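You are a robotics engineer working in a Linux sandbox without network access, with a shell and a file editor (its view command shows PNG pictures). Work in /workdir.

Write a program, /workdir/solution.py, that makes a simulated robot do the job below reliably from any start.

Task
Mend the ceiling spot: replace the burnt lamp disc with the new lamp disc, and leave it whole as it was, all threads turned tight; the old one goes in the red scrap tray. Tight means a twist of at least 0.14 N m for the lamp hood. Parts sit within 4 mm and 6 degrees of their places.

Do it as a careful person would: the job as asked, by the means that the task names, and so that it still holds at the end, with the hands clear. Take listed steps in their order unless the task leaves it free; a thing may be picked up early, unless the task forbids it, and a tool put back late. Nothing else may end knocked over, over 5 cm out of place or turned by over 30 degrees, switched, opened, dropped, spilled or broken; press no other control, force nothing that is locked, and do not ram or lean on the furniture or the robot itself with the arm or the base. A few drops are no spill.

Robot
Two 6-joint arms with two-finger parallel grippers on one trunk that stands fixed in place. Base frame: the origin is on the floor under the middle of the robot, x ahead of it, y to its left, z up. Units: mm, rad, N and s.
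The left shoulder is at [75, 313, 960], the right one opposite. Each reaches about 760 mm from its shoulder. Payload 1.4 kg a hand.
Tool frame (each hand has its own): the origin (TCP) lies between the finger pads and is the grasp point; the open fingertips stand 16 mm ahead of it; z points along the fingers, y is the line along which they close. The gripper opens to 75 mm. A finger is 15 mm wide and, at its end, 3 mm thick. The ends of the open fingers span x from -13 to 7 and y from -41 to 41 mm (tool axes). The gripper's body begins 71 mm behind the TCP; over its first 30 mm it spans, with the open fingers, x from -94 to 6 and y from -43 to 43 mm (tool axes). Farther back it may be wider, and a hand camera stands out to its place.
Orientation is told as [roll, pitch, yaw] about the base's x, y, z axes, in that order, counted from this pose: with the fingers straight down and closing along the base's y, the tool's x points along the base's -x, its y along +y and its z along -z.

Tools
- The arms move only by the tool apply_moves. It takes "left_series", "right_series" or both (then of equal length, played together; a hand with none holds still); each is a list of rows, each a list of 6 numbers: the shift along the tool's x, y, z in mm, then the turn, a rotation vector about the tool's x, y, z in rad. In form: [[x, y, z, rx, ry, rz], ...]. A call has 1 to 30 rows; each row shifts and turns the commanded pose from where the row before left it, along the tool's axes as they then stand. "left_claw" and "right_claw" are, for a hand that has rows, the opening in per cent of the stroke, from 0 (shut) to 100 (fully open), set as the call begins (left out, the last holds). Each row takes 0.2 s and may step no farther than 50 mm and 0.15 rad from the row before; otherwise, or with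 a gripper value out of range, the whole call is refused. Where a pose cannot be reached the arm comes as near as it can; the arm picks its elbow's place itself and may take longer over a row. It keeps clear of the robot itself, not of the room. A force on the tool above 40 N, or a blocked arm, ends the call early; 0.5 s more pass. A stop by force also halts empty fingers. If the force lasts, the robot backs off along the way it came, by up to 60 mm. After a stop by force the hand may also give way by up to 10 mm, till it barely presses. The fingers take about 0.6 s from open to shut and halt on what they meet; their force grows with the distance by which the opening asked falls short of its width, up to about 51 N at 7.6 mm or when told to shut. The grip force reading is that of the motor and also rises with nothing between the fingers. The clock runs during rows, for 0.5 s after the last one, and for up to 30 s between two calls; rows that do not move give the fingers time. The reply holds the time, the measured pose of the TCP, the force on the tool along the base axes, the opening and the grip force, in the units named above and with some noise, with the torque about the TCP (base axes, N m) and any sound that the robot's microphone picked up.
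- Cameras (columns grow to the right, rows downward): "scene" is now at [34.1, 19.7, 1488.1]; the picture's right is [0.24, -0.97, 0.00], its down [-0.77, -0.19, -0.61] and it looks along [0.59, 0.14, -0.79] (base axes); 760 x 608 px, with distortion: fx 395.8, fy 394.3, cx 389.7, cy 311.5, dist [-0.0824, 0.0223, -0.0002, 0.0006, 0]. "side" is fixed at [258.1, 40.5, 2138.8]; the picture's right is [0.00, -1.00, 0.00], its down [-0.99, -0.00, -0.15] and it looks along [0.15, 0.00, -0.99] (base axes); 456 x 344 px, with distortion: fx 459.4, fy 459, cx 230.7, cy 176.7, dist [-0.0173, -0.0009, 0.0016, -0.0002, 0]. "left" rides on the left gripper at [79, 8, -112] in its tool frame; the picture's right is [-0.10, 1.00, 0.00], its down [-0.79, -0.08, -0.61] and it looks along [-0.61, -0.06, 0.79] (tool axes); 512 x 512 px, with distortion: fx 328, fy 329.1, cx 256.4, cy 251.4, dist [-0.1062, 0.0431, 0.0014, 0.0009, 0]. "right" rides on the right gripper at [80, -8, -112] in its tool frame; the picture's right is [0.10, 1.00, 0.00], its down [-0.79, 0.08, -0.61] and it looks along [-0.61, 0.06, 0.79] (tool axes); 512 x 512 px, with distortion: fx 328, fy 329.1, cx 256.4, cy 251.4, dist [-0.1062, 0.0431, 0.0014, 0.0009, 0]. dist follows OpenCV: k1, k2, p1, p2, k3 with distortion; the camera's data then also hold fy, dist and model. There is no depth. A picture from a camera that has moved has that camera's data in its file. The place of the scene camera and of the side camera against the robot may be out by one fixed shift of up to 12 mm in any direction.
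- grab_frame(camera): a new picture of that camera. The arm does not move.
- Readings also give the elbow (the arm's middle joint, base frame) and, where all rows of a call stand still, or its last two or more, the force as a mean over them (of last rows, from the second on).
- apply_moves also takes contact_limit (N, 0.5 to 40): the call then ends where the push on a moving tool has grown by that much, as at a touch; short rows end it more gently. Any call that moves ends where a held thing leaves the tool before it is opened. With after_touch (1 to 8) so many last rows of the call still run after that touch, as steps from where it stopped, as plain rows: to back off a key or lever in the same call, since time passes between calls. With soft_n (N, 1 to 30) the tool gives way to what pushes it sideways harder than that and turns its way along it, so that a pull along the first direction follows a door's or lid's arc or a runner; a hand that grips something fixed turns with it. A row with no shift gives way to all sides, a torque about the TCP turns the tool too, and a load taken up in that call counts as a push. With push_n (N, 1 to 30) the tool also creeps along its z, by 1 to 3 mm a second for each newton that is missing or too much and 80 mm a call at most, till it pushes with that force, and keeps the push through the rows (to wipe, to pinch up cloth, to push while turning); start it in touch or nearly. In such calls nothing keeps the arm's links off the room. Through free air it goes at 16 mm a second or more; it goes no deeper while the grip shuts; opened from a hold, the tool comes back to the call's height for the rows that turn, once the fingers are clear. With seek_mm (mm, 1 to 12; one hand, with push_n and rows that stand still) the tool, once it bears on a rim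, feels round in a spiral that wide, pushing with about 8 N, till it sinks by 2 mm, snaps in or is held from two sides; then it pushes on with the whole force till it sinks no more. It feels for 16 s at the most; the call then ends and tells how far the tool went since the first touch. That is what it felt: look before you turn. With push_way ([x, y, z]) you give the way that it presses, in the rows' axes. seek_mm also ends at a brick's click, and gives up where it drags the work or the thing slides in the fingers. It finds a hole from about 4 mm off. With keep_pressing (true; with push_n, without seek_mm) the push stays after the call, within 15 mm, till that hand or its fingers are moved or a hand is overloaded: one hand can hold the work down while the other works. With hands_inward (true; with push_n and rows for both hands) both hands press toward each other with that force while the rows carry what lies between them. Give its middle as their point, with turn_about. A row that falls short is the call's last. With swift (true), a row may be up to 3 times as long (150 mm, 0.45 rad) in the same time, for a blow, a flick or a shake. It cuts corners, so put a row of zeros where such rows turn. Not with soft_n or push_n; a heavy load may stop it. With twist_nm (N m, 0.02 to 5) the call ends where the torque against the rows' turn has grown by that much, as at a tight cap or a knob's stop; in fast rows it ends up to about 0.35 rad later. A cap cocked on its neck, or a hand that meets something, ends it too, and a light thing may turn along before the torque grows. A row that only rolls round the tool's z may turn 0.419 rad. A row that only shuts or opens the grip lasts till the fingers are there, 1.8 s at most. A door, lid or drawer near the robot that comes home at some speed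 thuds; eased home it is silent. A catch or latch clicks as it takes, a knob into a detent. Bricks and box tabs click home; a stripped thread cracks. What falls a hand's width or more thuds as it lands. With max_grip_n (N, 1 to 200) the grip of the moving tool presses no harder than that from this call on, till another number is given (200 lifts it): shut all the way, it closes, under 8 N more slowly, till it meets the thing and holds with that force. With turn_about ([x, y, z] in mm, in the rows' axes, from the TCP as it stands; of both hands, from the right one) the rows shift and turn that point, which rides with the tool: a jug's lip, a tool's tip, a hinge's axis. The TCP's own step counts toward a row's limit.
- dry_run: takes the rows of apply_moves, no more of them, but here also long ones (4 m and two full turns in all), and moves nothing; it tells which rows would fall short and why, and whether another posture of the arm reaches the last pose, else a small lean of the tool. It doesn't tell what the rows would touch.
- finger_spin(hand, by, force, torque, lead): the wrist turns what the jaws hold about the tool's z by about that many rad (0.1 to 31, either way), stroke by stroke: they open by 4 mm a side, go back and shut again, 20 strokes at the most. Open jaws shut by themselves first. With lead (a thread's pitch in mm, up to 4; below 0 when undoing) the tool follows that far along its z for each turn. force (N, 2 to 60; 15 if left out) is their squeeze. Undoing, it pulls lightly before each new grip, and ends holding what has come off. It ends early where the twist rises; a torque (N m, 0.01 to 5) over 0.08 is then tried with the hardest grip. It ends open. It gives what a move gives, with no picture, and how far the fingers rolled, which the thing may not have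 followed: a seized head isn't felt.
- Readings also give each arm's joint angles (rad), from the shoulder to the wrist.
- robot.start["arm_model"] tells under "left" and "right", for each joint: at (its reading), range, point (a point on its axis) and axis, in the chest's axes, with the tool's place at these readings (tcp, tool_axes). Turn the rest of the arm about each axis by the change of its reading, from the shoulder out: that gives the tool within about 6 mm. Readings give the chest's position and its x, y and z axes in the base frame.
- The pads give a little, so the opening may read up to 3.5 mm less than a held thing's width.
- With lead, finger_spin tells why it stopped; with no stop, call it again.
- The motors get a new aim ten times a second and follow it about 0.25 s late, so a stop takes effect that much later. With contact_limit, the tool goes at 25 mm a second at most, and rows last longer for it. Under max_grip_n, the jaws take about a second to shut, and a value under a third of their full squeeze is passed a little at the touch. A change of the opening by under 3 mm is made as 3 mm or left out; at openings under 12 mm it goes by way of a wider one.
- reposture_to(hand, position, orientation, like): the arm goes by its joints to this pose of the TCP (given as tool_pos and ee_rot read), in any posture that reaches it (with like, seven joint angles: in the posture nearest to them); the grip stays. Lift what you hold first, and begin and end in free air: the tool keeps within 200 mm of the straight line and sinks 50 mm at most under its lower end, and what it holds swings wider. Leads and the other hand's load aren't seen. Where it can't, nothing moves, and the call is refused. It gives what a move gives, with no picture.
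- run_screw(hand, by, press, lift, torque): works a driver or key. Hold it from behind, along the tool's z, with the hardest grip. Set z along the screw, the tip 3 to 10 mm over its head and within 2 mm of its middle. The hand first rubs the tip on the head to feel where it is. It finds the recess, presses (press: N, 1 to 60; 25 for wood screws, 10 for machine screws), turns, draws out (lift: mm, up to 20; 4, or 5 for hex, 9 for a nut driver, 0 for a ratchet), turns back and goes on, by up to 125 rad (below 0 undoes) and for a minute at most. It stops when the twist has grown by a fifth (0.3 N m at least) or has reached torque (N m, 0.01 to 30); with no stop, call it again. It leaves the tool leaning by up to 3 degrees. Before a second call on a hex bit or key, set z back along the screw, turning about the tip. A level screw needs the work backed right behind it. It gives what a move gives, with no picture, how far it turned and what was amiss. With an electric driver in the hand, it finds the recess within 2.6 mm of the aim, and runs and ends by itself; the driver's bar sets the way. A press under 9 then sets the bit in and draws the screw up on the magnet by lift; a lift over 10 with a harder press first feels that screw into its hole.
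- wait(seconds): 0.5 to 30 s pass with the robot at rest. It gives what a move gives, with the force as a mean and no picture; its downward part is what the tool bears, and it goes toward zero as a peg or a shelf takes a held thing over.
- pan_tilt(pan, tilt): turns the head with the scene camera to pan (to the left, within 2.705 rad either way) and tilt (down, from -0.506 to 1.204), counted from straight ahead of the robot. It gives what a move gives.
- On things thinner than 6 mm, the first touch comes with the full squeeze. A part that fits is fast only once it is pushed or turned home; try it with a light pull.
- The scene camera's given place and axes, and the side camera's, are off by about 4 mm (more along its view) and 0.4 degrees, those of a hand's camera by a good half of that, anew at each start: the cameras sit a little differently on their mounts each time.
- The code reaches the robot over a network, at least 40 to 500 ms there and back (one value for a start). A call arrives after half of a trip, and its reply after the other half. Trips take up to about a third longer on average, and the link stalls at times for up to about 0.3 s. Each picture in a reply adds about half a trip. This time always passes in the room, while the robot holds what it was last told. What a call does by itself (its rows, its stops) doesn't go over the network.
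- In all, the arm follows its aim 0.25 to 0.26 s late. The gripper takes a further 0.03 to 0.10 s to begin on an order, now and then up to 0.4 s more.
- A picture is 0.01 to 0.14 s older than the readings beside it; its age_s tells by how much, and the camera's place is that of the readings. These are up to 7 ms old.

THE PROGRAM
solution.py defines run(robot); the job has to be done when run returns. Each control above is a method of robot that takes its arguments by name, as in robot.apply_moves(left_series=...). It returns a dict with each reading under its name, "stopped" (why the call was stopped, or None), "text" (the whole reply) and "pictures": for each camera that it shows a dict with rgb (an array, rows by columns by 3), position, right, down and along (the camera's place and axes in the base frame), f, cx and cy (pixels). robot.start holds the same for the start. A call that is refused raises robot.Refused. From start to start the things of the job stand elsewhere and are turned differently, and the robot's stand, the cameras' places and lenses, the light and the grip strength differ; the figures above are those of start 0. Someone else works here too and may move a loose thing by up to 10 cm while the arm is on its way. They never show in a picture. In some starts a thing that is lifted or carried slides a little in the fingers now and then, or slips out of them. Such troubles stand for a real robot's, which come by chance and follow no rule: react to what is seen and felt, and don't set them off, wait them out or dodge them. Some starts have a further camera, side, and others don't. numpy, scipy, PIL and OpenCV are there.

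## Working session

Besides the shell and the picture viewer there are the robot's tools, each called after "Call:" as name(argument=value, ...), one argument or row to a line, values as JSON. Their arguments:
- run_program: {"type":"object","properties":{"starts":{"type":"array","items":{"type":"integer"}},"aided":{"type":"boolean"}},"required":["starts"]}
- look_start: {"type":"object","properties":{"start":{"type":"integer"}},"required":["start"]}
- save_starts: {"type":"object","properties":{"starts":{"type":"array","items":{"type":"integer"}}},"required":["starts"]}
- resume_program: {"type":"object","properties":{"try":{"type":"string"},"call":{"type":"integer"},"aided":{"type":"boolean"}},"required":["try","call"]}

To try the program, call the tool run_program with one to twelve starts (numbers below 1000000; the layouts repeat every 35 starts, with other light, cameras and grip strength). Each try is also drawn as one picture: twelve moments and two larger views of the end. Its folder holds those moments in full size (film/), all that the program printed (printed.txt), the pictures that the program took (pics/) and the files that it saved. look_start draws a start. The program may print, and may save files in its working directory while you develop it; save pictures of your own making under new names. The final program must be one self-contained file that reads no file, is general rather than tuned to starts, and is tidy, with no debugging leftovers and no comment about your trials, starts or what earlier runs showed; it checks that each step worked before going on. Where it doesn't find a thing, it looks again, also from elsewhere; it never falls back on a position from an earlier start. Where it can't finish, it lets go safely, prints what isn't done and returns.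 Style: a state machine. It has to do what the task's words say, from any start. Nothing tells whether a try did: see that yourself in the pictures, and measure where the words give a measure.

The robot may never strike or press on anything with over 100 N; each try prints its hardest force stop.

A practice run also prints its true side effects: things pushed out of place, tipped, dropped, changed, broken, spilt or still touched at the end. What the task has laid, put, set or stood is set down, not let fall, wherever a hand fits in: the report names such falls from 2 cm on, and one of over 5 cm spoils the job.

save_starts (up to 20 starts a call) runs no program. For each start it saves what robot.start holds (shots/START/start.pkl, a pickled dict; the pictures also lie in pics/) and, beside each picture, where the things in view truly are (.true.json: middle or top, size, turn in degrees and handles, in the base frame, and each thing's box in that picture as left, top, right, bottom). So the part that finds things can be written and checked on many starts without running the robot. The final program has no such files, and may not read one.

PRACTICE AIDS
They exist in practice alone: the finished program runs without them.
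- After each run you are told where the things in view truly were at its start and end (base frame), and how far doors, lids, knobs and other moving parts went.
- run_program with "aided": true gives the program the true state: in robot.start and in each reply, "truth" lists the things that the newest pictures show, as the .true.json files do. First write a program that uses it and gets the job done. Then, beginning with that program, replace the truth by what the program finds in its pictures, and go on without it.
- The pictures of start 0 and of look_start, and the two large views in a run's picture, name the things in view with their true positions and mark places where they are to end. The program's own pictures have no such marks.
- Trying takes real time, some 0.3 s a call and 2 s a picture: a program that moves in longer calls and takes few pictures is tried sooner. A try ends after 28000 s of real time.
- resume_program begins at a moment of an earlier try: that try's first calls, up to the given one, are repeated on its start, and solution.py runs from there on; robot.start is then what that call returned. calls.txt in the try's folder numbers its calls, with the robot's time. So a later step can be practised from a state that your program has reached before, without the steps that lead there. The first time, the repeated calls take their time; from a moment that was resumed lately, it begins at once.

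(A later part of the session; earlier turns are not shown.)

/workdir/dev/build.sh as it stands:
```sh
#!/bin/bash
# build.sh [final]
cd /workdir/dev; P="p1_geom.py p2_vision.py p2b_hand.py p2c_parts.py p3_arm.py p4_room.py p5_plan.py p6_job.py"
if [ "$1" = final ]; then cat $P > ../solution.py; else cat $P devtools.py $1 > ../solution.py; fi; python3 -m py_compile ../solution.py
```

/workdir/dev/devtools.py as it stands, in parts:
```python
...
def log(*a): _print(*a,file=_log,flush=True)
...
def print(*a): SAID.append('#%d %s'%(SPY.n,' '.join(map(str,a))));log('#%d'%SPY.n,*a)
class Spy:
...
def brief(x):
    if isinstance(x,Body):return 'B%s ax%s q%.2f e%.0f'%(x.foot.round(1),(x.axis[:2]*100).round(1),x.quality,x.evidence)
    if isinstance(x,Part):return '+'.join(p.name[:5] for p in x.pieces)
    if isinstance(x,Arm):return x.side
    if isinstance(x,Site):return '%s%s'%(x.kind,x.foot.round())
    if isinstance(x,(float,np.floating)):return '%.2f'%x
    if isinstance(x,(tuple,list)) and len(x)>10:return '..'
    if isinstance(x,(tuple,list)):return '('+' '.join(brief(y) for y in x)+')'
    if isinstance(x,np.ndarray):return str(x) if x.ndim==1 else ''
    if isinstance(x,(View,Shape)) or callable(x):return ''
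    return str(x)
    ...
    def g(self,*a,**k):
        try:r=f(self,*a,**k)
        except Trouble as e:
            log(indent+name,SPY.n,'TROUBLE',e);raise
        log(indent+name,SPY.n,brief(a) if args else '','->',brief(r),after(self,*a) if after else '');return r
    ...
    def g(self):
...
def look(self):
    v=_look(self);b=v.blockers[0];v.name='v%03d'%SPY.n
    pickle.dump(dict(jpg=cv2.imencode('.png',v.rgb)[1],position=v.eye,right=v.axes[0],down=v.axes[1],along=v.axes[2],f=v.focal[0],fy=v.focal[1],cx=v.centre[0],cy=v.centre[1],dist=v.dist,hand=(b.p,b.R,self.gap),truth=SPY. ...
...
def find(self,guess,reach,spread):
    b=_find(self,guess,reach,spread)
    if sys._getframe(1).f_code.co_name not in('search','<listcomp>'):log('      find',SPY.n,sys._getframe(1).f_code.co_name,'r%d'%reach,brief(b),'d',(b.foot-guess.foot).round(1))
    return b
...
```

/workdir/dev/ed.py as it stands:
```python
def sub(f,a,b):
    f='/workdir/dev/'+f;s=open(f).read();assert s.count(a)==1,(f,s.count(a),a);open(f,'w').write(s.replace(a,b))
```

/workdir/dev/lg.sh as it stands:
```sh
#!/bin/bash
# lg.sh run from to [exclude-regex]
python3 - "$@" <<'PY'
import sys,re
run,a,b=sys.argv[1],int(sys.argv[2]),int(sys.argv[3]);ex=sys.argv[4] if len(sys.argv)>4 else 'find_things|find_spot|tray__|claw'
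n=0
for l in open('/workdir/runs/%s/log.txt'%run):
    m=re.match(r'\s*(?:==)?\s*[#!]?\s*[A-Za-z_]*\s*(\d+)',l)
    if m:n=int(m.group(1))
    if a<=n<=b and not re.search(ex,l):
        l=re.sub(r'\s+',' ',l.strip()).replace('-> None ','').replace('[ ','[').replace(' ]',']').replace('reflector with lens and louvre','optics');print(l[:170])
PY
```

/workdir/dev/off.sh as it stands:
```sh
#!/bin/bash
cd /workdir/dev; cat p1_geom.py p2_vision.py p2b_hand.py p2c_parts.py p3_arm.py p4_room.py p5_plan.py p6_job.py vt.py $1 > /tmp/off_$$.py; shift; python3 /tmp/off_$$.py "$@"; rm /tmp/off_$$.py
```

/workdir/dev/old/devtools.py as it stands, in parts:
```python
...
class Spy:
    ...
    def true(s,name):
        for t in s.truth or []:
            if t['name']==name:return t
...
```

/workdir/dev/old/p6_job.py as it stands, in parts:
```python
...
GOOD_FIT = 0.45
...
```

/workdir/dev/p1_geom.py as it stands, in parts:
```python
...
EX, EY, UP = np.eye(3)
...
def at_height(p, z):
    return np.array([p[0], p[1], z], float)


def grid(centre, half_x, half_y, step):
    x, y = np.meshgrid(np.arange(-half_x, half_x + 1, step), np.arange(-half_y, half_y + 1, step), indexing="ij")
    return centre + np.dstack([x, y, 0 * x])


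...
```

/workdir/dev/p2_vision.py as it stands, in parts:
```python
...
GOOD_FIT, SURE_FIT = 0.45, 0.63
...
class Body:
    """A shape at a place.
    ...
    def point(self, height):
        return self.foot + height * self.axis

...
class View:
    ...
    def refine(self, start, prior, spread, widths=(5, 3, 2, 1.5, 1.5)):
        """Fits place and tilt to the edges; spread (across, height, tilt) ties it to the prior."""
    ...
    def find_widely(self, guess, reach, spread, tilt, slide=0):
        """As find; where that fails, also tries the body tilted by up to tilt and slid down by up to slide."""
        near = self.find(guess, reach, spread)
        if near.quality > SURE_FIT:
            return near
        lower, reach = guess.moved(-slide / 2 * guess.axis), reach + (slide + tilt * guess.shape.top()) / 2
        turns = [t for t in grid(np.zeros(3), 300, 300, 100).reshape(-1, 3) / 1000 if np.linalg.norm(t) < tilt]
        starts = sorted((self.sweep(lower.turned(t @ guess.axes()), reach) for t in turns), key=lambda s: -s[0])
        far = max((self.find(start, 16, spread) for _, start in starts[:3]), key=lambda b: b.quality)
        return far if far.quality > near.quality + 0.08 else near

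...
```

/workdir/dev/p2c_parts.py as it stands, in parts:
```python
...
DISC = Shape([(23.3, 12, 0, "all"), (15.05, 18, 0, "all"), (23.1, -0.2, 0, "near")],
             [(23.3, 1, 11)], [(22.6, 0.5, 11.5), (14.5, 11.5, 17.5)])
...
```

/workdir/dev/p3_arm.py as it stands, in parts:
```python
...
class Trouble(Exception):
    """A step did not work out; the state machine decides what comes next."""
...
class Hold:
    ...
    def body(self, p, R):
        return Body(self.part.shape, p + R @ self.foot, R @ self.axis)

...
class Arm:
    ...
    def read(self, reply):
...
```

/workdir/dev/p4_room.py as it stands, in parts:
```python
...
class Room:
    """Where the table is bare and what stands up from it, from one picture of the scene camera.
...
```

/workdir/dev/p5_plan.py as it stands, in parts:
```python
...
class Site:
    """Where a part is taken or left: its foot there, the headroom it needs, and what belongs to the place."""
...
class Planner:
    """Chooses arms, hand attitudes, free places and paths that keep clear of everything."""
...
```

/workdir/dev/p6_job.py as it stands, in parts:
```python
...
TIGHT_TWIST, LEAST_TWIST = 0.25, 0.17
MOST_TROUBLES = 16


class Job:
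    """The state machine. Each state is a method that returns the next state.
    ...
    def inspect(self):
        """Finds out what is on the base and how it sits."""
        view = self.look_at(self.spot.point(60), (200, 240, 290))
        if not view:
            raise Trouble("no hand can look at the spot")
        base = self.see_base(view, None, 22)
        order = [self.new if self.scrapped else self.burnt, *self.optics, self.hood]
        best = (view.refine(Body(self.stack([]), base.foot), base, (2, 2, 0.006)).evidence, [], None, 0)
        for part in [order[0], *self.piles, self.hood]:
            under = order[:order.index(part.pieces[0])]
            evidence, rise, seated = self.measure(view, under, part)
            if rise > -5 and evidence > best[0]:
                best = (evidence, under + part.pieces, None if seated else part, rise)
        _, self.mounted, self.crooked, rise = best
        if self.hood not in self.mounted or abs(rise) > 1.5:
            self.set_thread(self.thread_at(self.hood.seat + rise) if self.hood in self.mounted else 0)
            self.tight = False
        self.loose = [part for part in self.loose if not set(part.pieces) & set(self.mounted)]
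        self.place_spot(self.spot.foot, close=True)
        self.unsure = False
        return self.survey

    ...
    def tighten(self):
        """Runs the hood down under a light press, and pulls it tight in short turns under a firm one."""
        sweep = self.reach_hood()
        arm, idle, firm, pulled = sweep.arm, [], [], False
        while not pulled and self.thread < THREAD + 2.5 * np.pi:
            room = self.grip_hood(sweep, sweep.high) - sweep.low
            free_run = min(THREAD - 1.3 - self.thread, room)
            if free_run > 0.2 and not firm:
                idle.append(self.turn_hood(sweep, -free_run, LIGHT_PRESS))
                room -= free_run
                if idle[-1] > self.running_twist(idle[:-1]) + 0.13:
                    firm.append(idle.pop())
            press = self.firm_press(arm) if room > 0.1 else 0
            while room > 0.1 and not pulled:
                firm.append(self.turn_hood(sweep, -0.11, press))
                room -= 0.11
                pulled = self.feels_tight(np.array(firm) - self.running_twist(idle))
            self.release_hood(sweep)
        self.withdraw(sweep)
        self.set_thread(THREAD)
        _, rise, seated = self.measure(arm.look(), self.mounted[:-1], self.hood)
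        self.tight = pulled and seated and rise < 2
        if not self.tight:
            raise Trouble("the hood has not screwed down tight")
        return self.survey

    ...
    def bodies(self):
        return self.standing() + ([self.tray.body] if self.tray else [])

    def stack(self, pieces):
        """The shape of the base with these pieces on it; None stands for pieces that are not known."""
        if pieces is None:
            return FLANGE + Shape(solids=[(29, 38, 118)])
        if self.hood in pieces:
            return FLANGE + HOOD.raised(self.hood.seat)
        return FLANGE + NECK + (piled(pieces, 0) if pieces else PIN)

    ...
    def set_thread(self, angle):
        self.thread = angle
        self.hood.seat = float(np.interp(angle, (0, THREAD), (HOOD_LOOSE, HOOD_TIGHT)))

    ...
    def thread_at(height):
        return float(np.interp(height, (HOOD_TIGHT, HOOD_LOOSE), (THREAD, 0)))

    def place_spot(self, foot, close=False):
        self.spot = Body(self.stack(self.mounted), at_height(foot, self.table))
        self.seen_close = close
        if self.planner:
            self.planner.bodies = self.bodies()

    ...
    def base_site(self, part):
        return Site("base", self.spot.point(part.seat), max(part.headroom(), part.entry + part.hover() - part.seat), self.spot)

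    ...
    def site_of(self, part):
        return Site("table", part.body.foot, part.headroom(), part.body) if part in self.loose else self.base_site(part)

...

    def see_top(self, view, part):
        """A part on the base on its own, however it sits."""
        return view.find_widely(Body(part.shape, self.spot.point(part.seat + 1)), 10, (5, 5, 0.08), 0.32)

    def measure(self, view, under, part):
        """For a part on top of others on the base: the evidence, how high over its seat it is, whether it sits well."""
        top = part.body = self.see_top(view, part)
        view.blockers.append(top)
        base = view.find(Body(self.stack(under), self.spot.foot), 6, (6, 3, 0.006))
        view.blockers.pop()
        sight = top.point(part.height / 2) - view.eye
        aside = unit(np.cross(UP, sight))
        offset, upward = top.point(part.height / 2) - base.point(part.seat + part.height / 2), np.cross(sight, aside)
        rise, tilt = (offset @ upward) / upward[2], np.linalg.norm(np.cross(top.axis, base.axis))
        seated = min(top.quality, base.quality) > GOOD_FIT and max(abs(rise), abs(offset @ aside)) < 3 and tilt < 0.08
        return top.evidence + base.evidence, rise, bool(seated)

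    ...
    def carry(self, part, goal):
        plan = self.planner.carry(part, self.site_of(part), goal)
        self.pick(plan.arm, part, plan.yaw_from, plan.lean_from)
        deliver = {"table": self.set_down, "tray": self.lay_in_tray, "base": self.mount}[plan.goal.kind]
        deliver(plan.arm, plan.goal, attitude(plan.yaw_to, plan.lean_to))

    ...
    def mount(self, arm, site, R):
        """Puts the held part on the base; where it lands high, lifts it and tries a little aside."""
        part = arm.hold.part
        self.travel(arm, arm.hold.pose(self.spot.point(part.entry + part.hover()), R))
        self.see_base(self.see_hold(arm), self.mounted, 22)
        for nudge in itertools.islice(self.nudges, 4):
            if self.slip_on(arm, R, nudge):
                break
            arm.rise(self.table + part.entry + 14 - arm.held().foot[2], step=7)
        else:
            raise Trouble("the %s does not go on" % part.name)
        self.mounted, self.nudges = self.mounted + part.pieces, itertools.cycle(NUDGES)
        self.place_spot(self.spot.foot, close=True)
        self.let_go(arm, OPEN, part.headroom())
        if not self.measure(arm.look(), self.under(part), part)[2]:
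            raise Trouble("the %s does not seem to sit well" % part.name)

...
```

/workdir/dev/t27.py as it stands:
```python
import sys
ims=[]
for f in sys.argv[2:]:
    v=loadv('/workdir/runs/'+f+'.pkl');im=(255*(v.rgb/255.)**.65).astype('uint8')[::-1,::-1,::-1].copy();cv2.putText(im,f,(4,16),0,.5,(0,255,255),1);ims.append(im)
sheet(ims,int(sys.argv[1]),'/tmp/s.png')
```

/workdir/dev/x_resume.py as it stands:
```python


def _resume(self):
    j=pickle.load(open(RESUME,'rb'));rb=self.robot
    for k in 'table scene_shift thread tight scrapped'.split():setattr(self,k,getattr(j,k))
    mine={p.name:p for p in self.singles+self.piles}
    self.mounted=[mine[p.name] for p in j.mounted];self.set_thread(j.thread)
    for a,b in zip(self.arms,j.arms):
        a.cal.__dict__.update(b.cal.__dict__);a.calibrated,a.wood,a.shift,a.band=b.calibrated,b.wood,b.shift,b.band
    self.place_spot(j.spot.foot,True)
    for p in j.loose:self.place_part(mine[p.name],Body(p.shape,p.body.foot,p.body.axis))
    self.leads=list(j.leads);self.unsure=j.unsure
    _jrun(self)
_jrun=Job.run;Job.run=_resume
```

```bash
cd /workdir/dev; cat > e17.py <<'E'
from ed import sub
sub('p6_job.py','top = part.body = self.see_top(view, part)','top = view.find_widely(Body(part.shape, self.spot.point(part.seat + 1)), 10, (5, 5, 0.08), 0.32)')
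s=open('p6_job.py').read();a=s.index('    def see_top(');b=s.index('    def measure(');open('p6_job.py','w').write(s[:a]+s[b:])
sub('p6_job.py','''        """For a part on top of others on the base: the evidence, how high over its seat it is, whether it sits well."""
''','''        """How a part sits on top of others on the base."""
''')
sub('p6_job.py','''        seated = min(top.quality, base.quality) > GOOD_FIT and max(abs(rise), abs(offset @ aside)) < 3 and tilt < 0.08
        return top.evidence + base.evidence, rise, bool(seated)''','''        good = min(top.quality, base.quality) > GOOD_FIT and max(abs(rise), abs(offset @ aside)) < 3 and tilt < 0.08
        return Seating(top.evidence + base.evidence, rise, good, under, part, top)''')
sub('p6_job.py','''MOST_TROUBLES = 16
''','''MOST_TROUBLES = 16

Seating = namedtuple("Seating", "evidence rise good under part body")
''')
sub('p6_job.py','''        best = (view.refine(Body(self.stack([]), base.foot), base, (2, 2, 0.006)).evidence, [], None, 0)
        for part in [order[0], *self.piles, self.hood]:
            under = order[:order.index(part.pieces[0])]
            evidence, rise, seated = self.measure(view, under, part)
            if rise > -5 and evidence > best[0]:
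                best = (evidence, under + part.pieces, None if seated else part, rise)
        _, self.mounted, self.crooked, rise = best
        if self.hood not in self.mounted or abs(rise) > 1.5:
            self.set_thread(self.thread_at(self.hood.seat + rise) if self.hood in self.mounted else 0)
            self.tight = False
''','''        bare = Seating(view.refine(Body(self.stack([]), base.foot), base, (2, 2, 0.006)).evidence, 0, True, [], None, None)
        fits = [self.measure(view, order[:order.index(p.pieces[0])], p) for p in (order[0], *self.piles, self.hood)]
        top = max([bare] + [fit for fit in fits if fit.rise > -5], key=lambda fit: fit.evidence)
        self.mounted, self.crooked = top.under + (top.part.pieces if top.part else []), None
        if not top.good:
            self.crooked, top.part.body = top.part, top.body
        if top.part is not self.hood or abs(top.rise) > 1.5:
            self.set_thread(self.thread_at(self.hood.seat + top.rise) if top.part is self.hood else 0)
            self.tight = False
''')
sub('p6_job.py','''        _, rise, seated = self.measure(arm.look(), self.mounted[:-1], self.hood)
        self.tight = pulled and seated and rise < 2''','''        seating = self.measure(arm.look(), self.mounted[:-1], self.hood)
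        self.tight = pulled and seating.good and seating.rise < 2''')
sub('p6_job.py','self.under(part), part)[2]:','self.under(part), part).good:')
sub('p6_job.py','''            body = self.see_top(view, part)
            if body.quality < GOOD_FIT:
                raise Trouble("the %s is not seen on the base" % part.name)
''','''            body = view.find_widely(part.body, reach, (5, 5, 0.08), 0.15)
            if body.quality < GOOD_FIT:
                raise Trouble("the %s is not seen on the base" % part.name)
            part.body = body
''')
sub('devtools.py',"    if isinstance(x,Body):","    if isinstance(x,Seating):return 'e%.0f rise %.1f %s %s'%(x.evidence,x.rise,x.good,brief(x.body))\n    if isinstance(x,Body):")
E
python3 e17.py; ./build.sh; cat > t39.py <<'E'
import json,time
def truth0(k):
    T=json.load(open(glob.glob('/workdir/shots/%d/pics/*scene.true.json'%(k%35))[0]));T=T if isinstance(T,list) else T.get('things',T)
    return {t['name']:t for t in T}
class RB:start=pickle.load(open('/workdir/shots/0/start.pkl','rb'))
for k in map(int,sys.argv[1:]) if sys.argv[1:] else range(35):
    T=truth0(k);g=lambda w:at_height(next(t.get('centre',t.get('top')) for n,t in T.items() if w in n),740)
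    j=Job(RB);j.arms[0].calibrated=True;j.mounted=[];j.place_spot(g('hood'));j.new.body=Body(DISC,g('new'));j.loose=[j.new]
    r=Room.__new__(Room);r.table=740;r.points=grid(np.array([500.0,60.0,740]),400,600,4.);r.depth=np.full(r.points.shape[:2],-300.)
    r.bare=np.minimum(np.minimum(np.linalg.norm(r.points-g('hood'),axis=-1)-45,np.linalg.norm(r.points-g('new'),axis=-1)-23),r.points[...,0]-215)
    P=Planner(r,j.arms,j.bodies());j.set_thread(0);out=[]
    for part,a,b in((j.new,j.site_of(j.new),j.base_site(j.new)),(j.hood,j.base_site(j.hood),None),(j.burnt,j.base_site(j.burnt),Site('tray',g('tray')+4*UP,45,None,.7))):
        c=P.carry(part,a,b);out.append('%.1f %s l%.2f y%.1f>%.1f %s'%(c.cost,c.arm.side[0],c.lean_from,c.yaw_from,c.yaw_to,c.goal.kind))
    print(k,' | '.join(out))
E
./off.sh t39.py
```

```text
0 0.0 l l0.26 y-0.8>-0.4 base | 0.3 l l0.26 y-0.4>-0.2 table | 1.4 r l0.55 y0.8>-0.3 tray
1 0.4 l l0.10 y-1.0>-0.6 base | 0.3 l l0.26 y-0.6>-0.2 table | 0.1 l l0.40 y-0.6>-0.8 tray
2 0.0 l l0.26 y-0.3>-0.7 base | 0.4 l l0.40 y-0.7>-0.6 table | 0.4 l l0.55 y-0.7>-0.6 tray
3 0.2 l l0.26 y-1.2>-0.4 base | 0.3 l l0.26 y-0.4>-0.6 table | 0.7 l l0.68 y-0.4>-0.7 tray
4 0.0 l l0.26 y-0.4>-0.6 base | 0.3 l l0.26 y-0.6>-0.8 table | 1.5 r l0.55 y0.7>0.2 tray
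5 2.0 l l-0.35 y-0.0>-0.8 base | 0.3 l l0.26 y-0.2>-0.5 table | 0.4 l l0.55 y-0.2>-0.9 tray
6 0.0 l l0.26 y-0.5>-0.7 base | 0.3 l l0.26 y-0.7>-0.4 table | 0.8 l l0.68 y-0.7>-0.9 tray
7 0.1 l l0.40 y-0.6>-0.4 base | 0.4 l l0.40 y-0.4>-0.2 table | 2.2 r l0.80 y0.7>0.2 tray
8 0.0 l l0.26 y-0.5>0.1 base | 0.3 l l0.26 y0.1>0.4 table | 0.1 l l0.26 y0.1>-0.5 tray
9 0.6 l l0.10 y-1.0>-0.3 base | 0.3 l l0.26 y-0.3>-0.7 table | 0.1 l l0.40 y-0.3>-0.7 tray
10 0.2 l l0.26 y-1.1>-0.4 base | 0.4 l l0.40 y-0.4>-0.5 table | 0.7 l l0.68 y-0.4>-0.7 tray
11 1.2 l l-0.20 y-0.4>-0.7 base | 0.3 l l0.26 y-0.7>-0.4 table | 0.8 l l0.68 y-0.9>-0.7 tray
12 0.0 l l0.26 y-0.5>-0.3 base | 0.3 l l0.26 y-0.3>-0.7 table | 0.9 l l0.68 y-0.3>-0.6 tray
13 0.0 l l0.26 y-0.8>-0.5 base | 0.3 l l0.26 y-0.5>-0.2 table | 1.2 r l0.55 y0.8>-0.3 tray
14 0.3 l l0.40 y-0.3>-0.2 base | 0.3 l l0.26 y-0.2>0.1 table | 1.1 l l0.68 y-0.2>-0.5 tray
15 0.0 l l0.26 y-0.8>-0.5 base | 0.3 l l0.26 y-0.5>-0.2 table | 0.8 l l0.68 y-0.5>-0.7 tray
16 0.1 l l0.10 y0.5>-0.4 base | 0.3 l l0.26 y-0.4>-0.2 table | 0.4 l l0.55 y-0.4>-0.9 tray
17 0.1 l l0.40 y-0.7>-0.4 base | 0.4 l l0.26 y-0.4>-0.2 table | 1.5 r l0.68 y0.7>-0.3 tray
18 0.1 l l0.40 y-0.7>-0.3 base | 0.4 l l0.40 y-0.3>-0.1 table | 0.4 l l0.55 y-0.3>-1.0 tray
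19 0.0 l l0.26 y-0.7>-0.6 base | 0.4 l l0.40 y-0.6>-0.3 table | 0.9 r l0.40 y0.7>-0.3 tray
20 0.0 l l0.26 y-0.1>-0.5 base | 0.3 l l0.26 y-0.5>-0.7 table | 0.2 l l0.26 y-0.5>-0.4 tray
21 0.0 l l0.26 y-1.1>-0.5 base | 0.3 l l0.26 y-0.5>-0.4 table | 0.9 r l0.40 y0.9>-0.3 tray
22 0.0 l l0.26 y-0.3>-0.5 base | 0.3 l l0.26 y-0.5>-0.7 table | 0.4 l l0.55 y-0.5>-0.9 tray
23 0.1 l l0.40 y-0.9>-0.5 base | 0.6 l l0.40 y-0.5>-0.4 table | 1.1 r l0.55 y0.6>-0.3 tray
24 0.0 l l0.26 y-0.8>-0.4 base | 0.3 l l0.26 y-0.4>-0.1 table | 1.5 l l0.80 y-0.4>-0.7 tray
25 0.1 l l0.40 y-0.4>-0.5 base | 0.4 l l0.40 y-0.5>-0.7 table | 2.5 r l0.80 y0.7>0.3 tray
26 0.0 l l0.26 y-0.1>-0.5 base | 0.3 l l0.26 y-0.5>-0.3 table | 0.7 l l0.68 y-0.5>-0.7 tray
27 0.3 l l0.26 y0.9>-0.5 base | 0.3 l l0.26 y-0.5>-0.6 table | 0.1 l l0.26 y-0.5>-0.5 tray
28 0.0 l l0.26 y-0.1>-0.3 base | 0.3 l l0.26 y-0.3>0.1 table | 0.4 l l0.55 y-0.3>-0.8 tray
29 0.0 l l0.26 y-0.7>-0.1 base | 0.3 l l0.26 y-0.1>-0.3 table | 0.1 l l0.40 y-0.1>-0.7 tray
30 2.3 l l0.10 y-0.5>-0.6 table | 0.9 r l0.40 y0.4>0.7 table | 0.9 l l0.68 y-0.7>-0.8 tray
31 0.0 l l0.26 y-0.4>-0.3 base | 0.3 l l0.26 y-0.3>-0.1 table | 0.4 l l0.55 y-0.3>-0.8 tray
32 0.0 l l0.26 y0.1>-0.3 base | 0.4 l l0.40 y-0.3>-0.5 table | 0.1 l l0.26 y-0.3>-0.6 tray
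33 0.0 l l0.26 y-0.5>-0.7 base | 0.3 l l0.26 y-0.7>-0.3 table | 0.3 l l0.40 y-0.7>-0.7 tray
34 0.1 l l0.40 y-0.7>-0.5 base | 0.3 l l0.26 y-0.5>-0.6 table | 0.9 r l0.40 y1.0>-0.3 tray
```

```bash
cd /workdir/dev; ./build.sh x_resume.py; echo "RESUME='/workdir/runs/032_start5/job105.pkl';MOST_TROUBLES=5" >> ../solution.py; sed -n 100,108p ../runs/032_start5/calls.txt | cut -c1-100
```

```text
100 226.9 s grab_frame
101 228.8 s apply_moves
102 229.1 s grab_frame
103 231.6 s apply_moves
104 233.2 s apply_moves
105 234.7 s apply_moves
106 237.7 s apply_moves
107 239.0 s pan_tilt
108 239.3 s grab_frame
```

Call:
resume_program(
  try="032_start5",
  call=105,
  aided=true,
)

```text
start 5: the program ran to its end; ended at 732 s after 255 calls; force stops 0; side effects: none; picture: runs/034_start5/film.png
truly, at the start (base frame, mm): spot lamp base middle [408.0, 230.0, 769.0], turned -86.0 degrees; new lamp disc middle [196.0, 158.0, 749.0], turned -41.0 degrees; frosted lens middle [408.0, 230.0, 830.0], turned -86.0 degrees; louvre middle [408.0, 230.0, 841.0], turned -86.0 degrees; lamp hood middle [408.0, 230.0, 817.0], turned -86.0 degrees; red scrap tray top [509.0, -42.0, 744.0], turned -45.0 degrees; leaflet middle [490.0, 399.0, 873.0], turned -44.0 degrees; scrap tray middle [509.0, -42.0, 751.0], turned -45.0 degrees; press top middle [127.0, 636.0, 750.0], turned -45.0 degrees; vent cap middle [-21.0, 530.0, 748.0], turned -45.0 degrees
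truly, at the end (base frame, mm): spot lamp base middle [409.0, 227.0, 769.0], turned -97.0 degrees; new lamp disc middle [409.0, 227.0, 801.0], turned -20.0 degrees; frosted lens middle [409.0, 228.0, 830.0], turned -103.0 degrees; louvre middle [409.0, 228.0, 841.0], turned -107.0 degrees; lamp hood middle [409.0, 227.0, 817.0], turned 9.0 degrees; burnt lamp disc middle [510.0, -39.0, 753.0], turned -87.0 degrees; red scrap tray top [510.0, -43.0, 744.0], turned -45.0 degrees; leaflet middle [490.0, 399.0, 873.0], turned -44.0 degrees; press top middle [127.0, 636.0, 750.0], turned -45.0 degrees; vent cap middle [-21.0, 530.0, 748.0], turned -45.0 degrees; scrap tray middle [510.0, -43.0, 751.0], turned -45.0 degrees
#80 Trouble in put_on: the new disc is not where it was
#255 Done: the new disc is in, the hood is tight and the burnt disc lies in the tray.
#255 end clock 732 pics 84 cpu 36
```

```bash
cd /workdir/dev; ./lg.sh 034_start5 0 30 'claw|tray|place_part|search |find '; ./lg.sh 034_start5 74 110 'claw|tray|place_part|search |measure|find_'; ./off.sh t27.py 4 034_start5/v078 034_start5/v080 $(cd ../runs; ls 034_start5/v09[3-9].pkl | sed 's/.pkl//' | head -2)
```

```text
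== survey 0 t=235
== inspect 3 t=239
measure 5 ( () burnt) -> e40 rise -31.3 False B[409.7 232.1 786.9] ax[-9.9 8.9] q0.37 e-4
measure 5 ( (burnt) refle) -> e54 rise 45.3 False B[442. 227.5 828.8] ax[31.7 4.2] q0.45 e8
measure 5 ( (burnt) refle+lens) -> e51 rise 40.2 False B[440.6 233. 826.1] ax[18.7 -19.7] q0.41 e2
measure 5 ( (burnt) refle+lens+louvr) -> e48 rise 26.1 False B[433.6 236.7 818.2] ax[17.3 -16.5] q0.37 e-6
measure 5 ( (burnt refle) lens) -> e33 rise 33.1 False B[440.8 220.5 838.3] ax[-18.2 -25.3] q0.36 e-7
measure 5 ( (burnt refle) lens+louvr) -> e48 rise 26.9 False B[436.4 233.4 836.2] ax[16.6 -15.2] q0.43 e6
measure 5 ( (burnt refle lens) louvr) -> e21 rise 23.8 False B[433. 224.1 846.1] ax[12.9 -30.8] q0.33 e-12
measure 5 ( (burnt refle lens louvr) hood) -> e132 rise 14.8 False B[423.8 231.8 790.6] ax[25.3 -10.3] q0.72 e80
== survey 5 t=243
== take_off 10 t=254
carry 10 (hood base[424. 232. 786.] None) -> (0.33 left 0.26 -0.19 0.26 -0.45 table[460. 108. 741.])
T 12 carton 870 177 805 y-55 t0
glide 15 approach z89.2 miss r0.1 t0.9 z0.0
T 18 frosted lens 426 224 834 y-84 t14 | louvre 429 224 844 y-82 t14 | hood 422 226 824 y25 t16
T 21 frosted lens 414 229 830 y-83 t0 | louvre 414 229 841 y-83 t0 | hood 412 231 835 y23 t1
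see_hold 21 -> [11.2 -0.09 54.71] [-25.36 0.99 -96.73] gap 56.2
T 24 reflector 414 229 816 y-85 t0 | frosted lens 414 229 830 y-84 t0 | hood 447 105 821 y8 t0 | burnt disc 413 229 801 y-85 t0
see_hold 24 -> [11.47 -0.14 55.01] [-25.22 0.96 -96.76] gap 56.2
glide 26 touch_down z-1.9 miss r-0.6 t0.0 z3.7
== survey 28 t=290
holds_disc 74 -> True
== survey 74 t=376
== put_on 77 t=383
carry 77 (new d table[208. 161. 741.] base[424. 232. 793.]) -> (1.36 left -0.20 -0.35 -0.20 -0.39 base[424. 232. 793.])
T 80 new disc 293 166 749 y-35 t0
find 80 see_part r22 B[219.7 136.5 739.8] ax[0. -0.] q0.39 e-1 d [11.9 -24.9 -0.8]
#80 Trouble in put_on: the new disc is not where it was
== recover 80 t=390
== put_aside 83 t=398
== survey 83 t=398
== inspect 86 t=402
find 88 see_base r22 B[424.3 231.8 741.1] ax[-0.1 -0.] q0.85 e67 d [-0.3 0. 0.6]
find 88 <genexpr> r16 B[419.3 232.5 792.2] ax[29.1 2.5] q0.49 e14 d [0.1 -0.9 0.1]
find 88 <genexpr> r16 B[420.7 234.1 790.7] ax[22.6 -10.3] q0.46 e9 d [0.7 -0.2 -1.2]
find 88 <genexpr> r16 B[413.6 237.8 783.6] ax[-12.4 -4.4] q0.34 e-10 d [-6.1 4.4 -6.3]
find 88 <genexpr> r16 B[411.4 235.3 792.4] ax[-31. 8.6] q0.56 e28 d [-6. 0.7 -6.1]
find 88 <genexpr> r16 B[410.5 236.4 793.] ax[-29.2 3.4] q0.51 e20 d [-7.1 -0.1 -5.5]
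find 88 <genexpr> r16 B[407.4 236.8 795.1] ax[-21.6 3.3] q0.51 e20 d [-8.4 2.6 -3.]
find 88 <genexpr> r16 B[414.1 234.7 782.9] ax[-30.6 7.6] q0.53 e25 d [-3.4 1.1 -14.8]
find 88 <genexpr> r16 B[405.1 231.7 783.9] ax[8.3 23.4] q0.35 e-10 d [-12.2 -8.7 -16.7]
find 88 <genexpr> r16 B[414.3 236.4 783.5] ax[-31.9 2.7] q0.49 e17 d [-2.8 2.5 -14.1]
find 88 <genexpr> r16 B[416.5 232.4 776.9] ax[-34. 13.4] q0.32 e-14 d [-1.7 -1. -20.4]
find 88 <genexpr> r16 B[403.8 237.5 793.7] ax[-17. 2.1] q0.35 e-12 d [-12. 1. -2.5]
find 88 <genexpr> r16 B[411.8 238. 791.1] ax[-30.2 -3.5] q0.33 e-15 d [-6. 3.8 -6.1]
find 88 <genexpr> r16 B[406.4 241.4 807.1] ax[-7.7 -29.3] q0.34 e-12 d [-14.3 -6.2 -11.2]
find 88 <genexpr> r16 B[403.9 234.8 809.4] ax[-10.3 29.] q0.45 e11 d [-15.7 -9.5 -8.6]
find 88 <genexpr> r16 B[411.7 238.1 799.8] ax[-11.3 -21.8] q0.40 e1 d [-7.4 -9.1 -16.9]
find 88 <genexpr> r16 B[403.5 242.3 808.9] ax[-16.2 -30.1] q0.29 e-25 d [-16.2 -9. -8.1]
find 88 <genexpr> r16 B[407.1 238.5 807.7] ax[-32.7 -11.7] q0.33 e-14 d [-14.6 -11. -9.2]
find 88 <genexpr> r16 B[435.1 258.8 830.6] ax[-4.1 -14.] q0.11 e-49 d [11.7 10.6 10.8]
find 88 <genexpr> r16 B[401.4 240.3 822.8] ax[-41.4 -8.2] q0.25 e-29 d [-19.2 -4.7 -5.2]
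find 88 <genexpr> r16 B[400.4 239.9 821.8] ax[-26.5 -9.4] q0.32 e-15 d [-18.9 -5.3 -5.4]
find 88 <genexpr> r16 B[400.1 241.3 821.5] ax[-21.1 -21.3] q0.31 e-18 d [-19.6 -6.1 -5.9]
find 88 <genexpr> r16 B[449.7 240.3 808.] ax[-0.8 32.1] q0.31 e-16 d [7.1 1.9 4.4]
find 88 <genexpr> r16 B[450.1 248.5 807.7] ax[11.5 14.8] q0.25 e-26 d [11.1 7.2 4.9]
find 88 <genexpr> r16 B[441. 261.8 807.3] ax[31.3 -7.2] q0.25 e-31 d [10.2 9.5 5.3]
== survey 88 t=407
== put_on 91 t=418
carry 91 (new d table[304. 169. 741.] base[424. 232. 793.]) -> (0.02 left 0.26 -0.69 0.26 -0.19 base[424. 232. 793.])
find 93 see_part r22 B[302.6 166.7 742.2] ax[-0.1 0.1] q0.70 e55 d [-1.7 -2.6 1.7]
find 95 see_part r8 B[302.9 166.4 741.5] ax[-0. 0.2] q0.67 e56 d [0.4 -0.3 0.9]
glide 96 approach z5.1 miss r-2.7 t0.0 z-1.2
find 97 see_part r8 B[303.2 166.1 741.] ax[-0.1 0.] q0.68 e61 d [0.3 -0.3 0.4]
glide 99 approach z4.6 miss r-2.0 t-1.2 z-0.6
find 100 see_part r8 B[303. 166. 741.] ax[-0. 0.2] q0.66 e56 d [-0.3 -0.1 0.4]
T 102 new disc 292 165 749 y-35 t0
find 102 see_part r5 B[302.6 165.1 741.] ax[-0.1 0.2] q0.65 e45 d [-0.3 -1. 0.4]
T 105 new disc 414 229 833 y-6 t0
see_hold 105 -> [-1.84 0.15 19.42] [-24.03 0.68 -97.07] gap 45.9
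find 105 see_base r22 B[424.4 230.8 740.9] ax[-0.2 0.2] q0.79 e109 d [0.1 -1. 0.3]
T 107 new disc 416 236 830 y-6 t0
see_hold 107 -> [-1.8 0.29 19.52] [-24.04 0.73 -97.07] gap 45.9
find 107 see_base r8 B[424.4 231.3 740.8] ax[-0.3 0.1] q0.81 e112 d [0. 0.5 0.2]
glide 108 slip_on z71.8 miss r-0.3 t0.7 z0.1
T 109 new disc 413 233 820 y-7 t1
see_hold 109 -> [-1.59 0.26 19.78] [-23.98 0.7 -97.08] gap 45.9
find 109 see_base r6 B[424.7 231.3 741.] ax[-0.3 0.2] q0.79 e102 d [0.3 -0. 0.4]
glide 110 slip_on z65.0 miss r0.1 t0.7 z0.5Traceback (most recent call last):
  File "/tmp/off_6485.py", line 1926, in <module>
    v=loadv('/workdir/runs/'+f+'.pkl');im=(255*(v.rgb/255.)**.65).astype('uint8')[::-1,::-1,::-1].copy();cv2.putText(im,f,(4,16),0,.5,(0,255,255),1);ims.append(im)
  File "/tmp/off_6485.py", line 1875, in loadv
    d=pickle.load(open(fn,'rb'))
                  ~~~~^^^^^^^^^
FileNotFoundError: [Errno 2] No such file or directory: '/workdir/runs/034_start5/v078.pkl'
```

View /tmp/s.png

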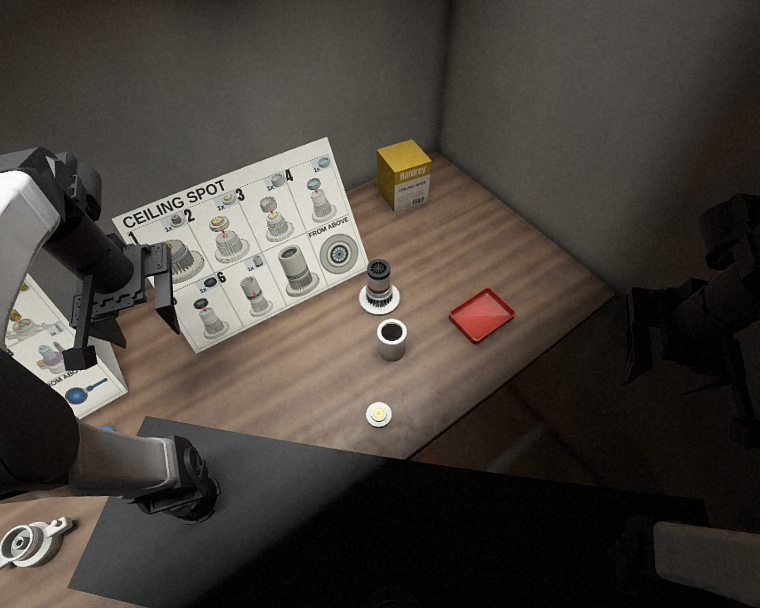

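```bash
cd /workdir/dev; python3 - <<'E'
from ed import sub
sub('p2_vision.py','far.quality > near.quality + 0.08 else','far.quality > max(SURE_FIT, near.quality + 0.08) else')
sub('devtools.py',"not in('search','<listcomp>'):log('      find',SPY.n,sys._getframe(1).f_code.co_name,","not in('search','<listcomp>','<genexpr>'):log('      find',SPY.n,sys._getframe(1+(sys._getframe(1).f_code.co_name=='find_widely')).f_code.co_name,")
E
./build.sh
```

```text
(no output)
```

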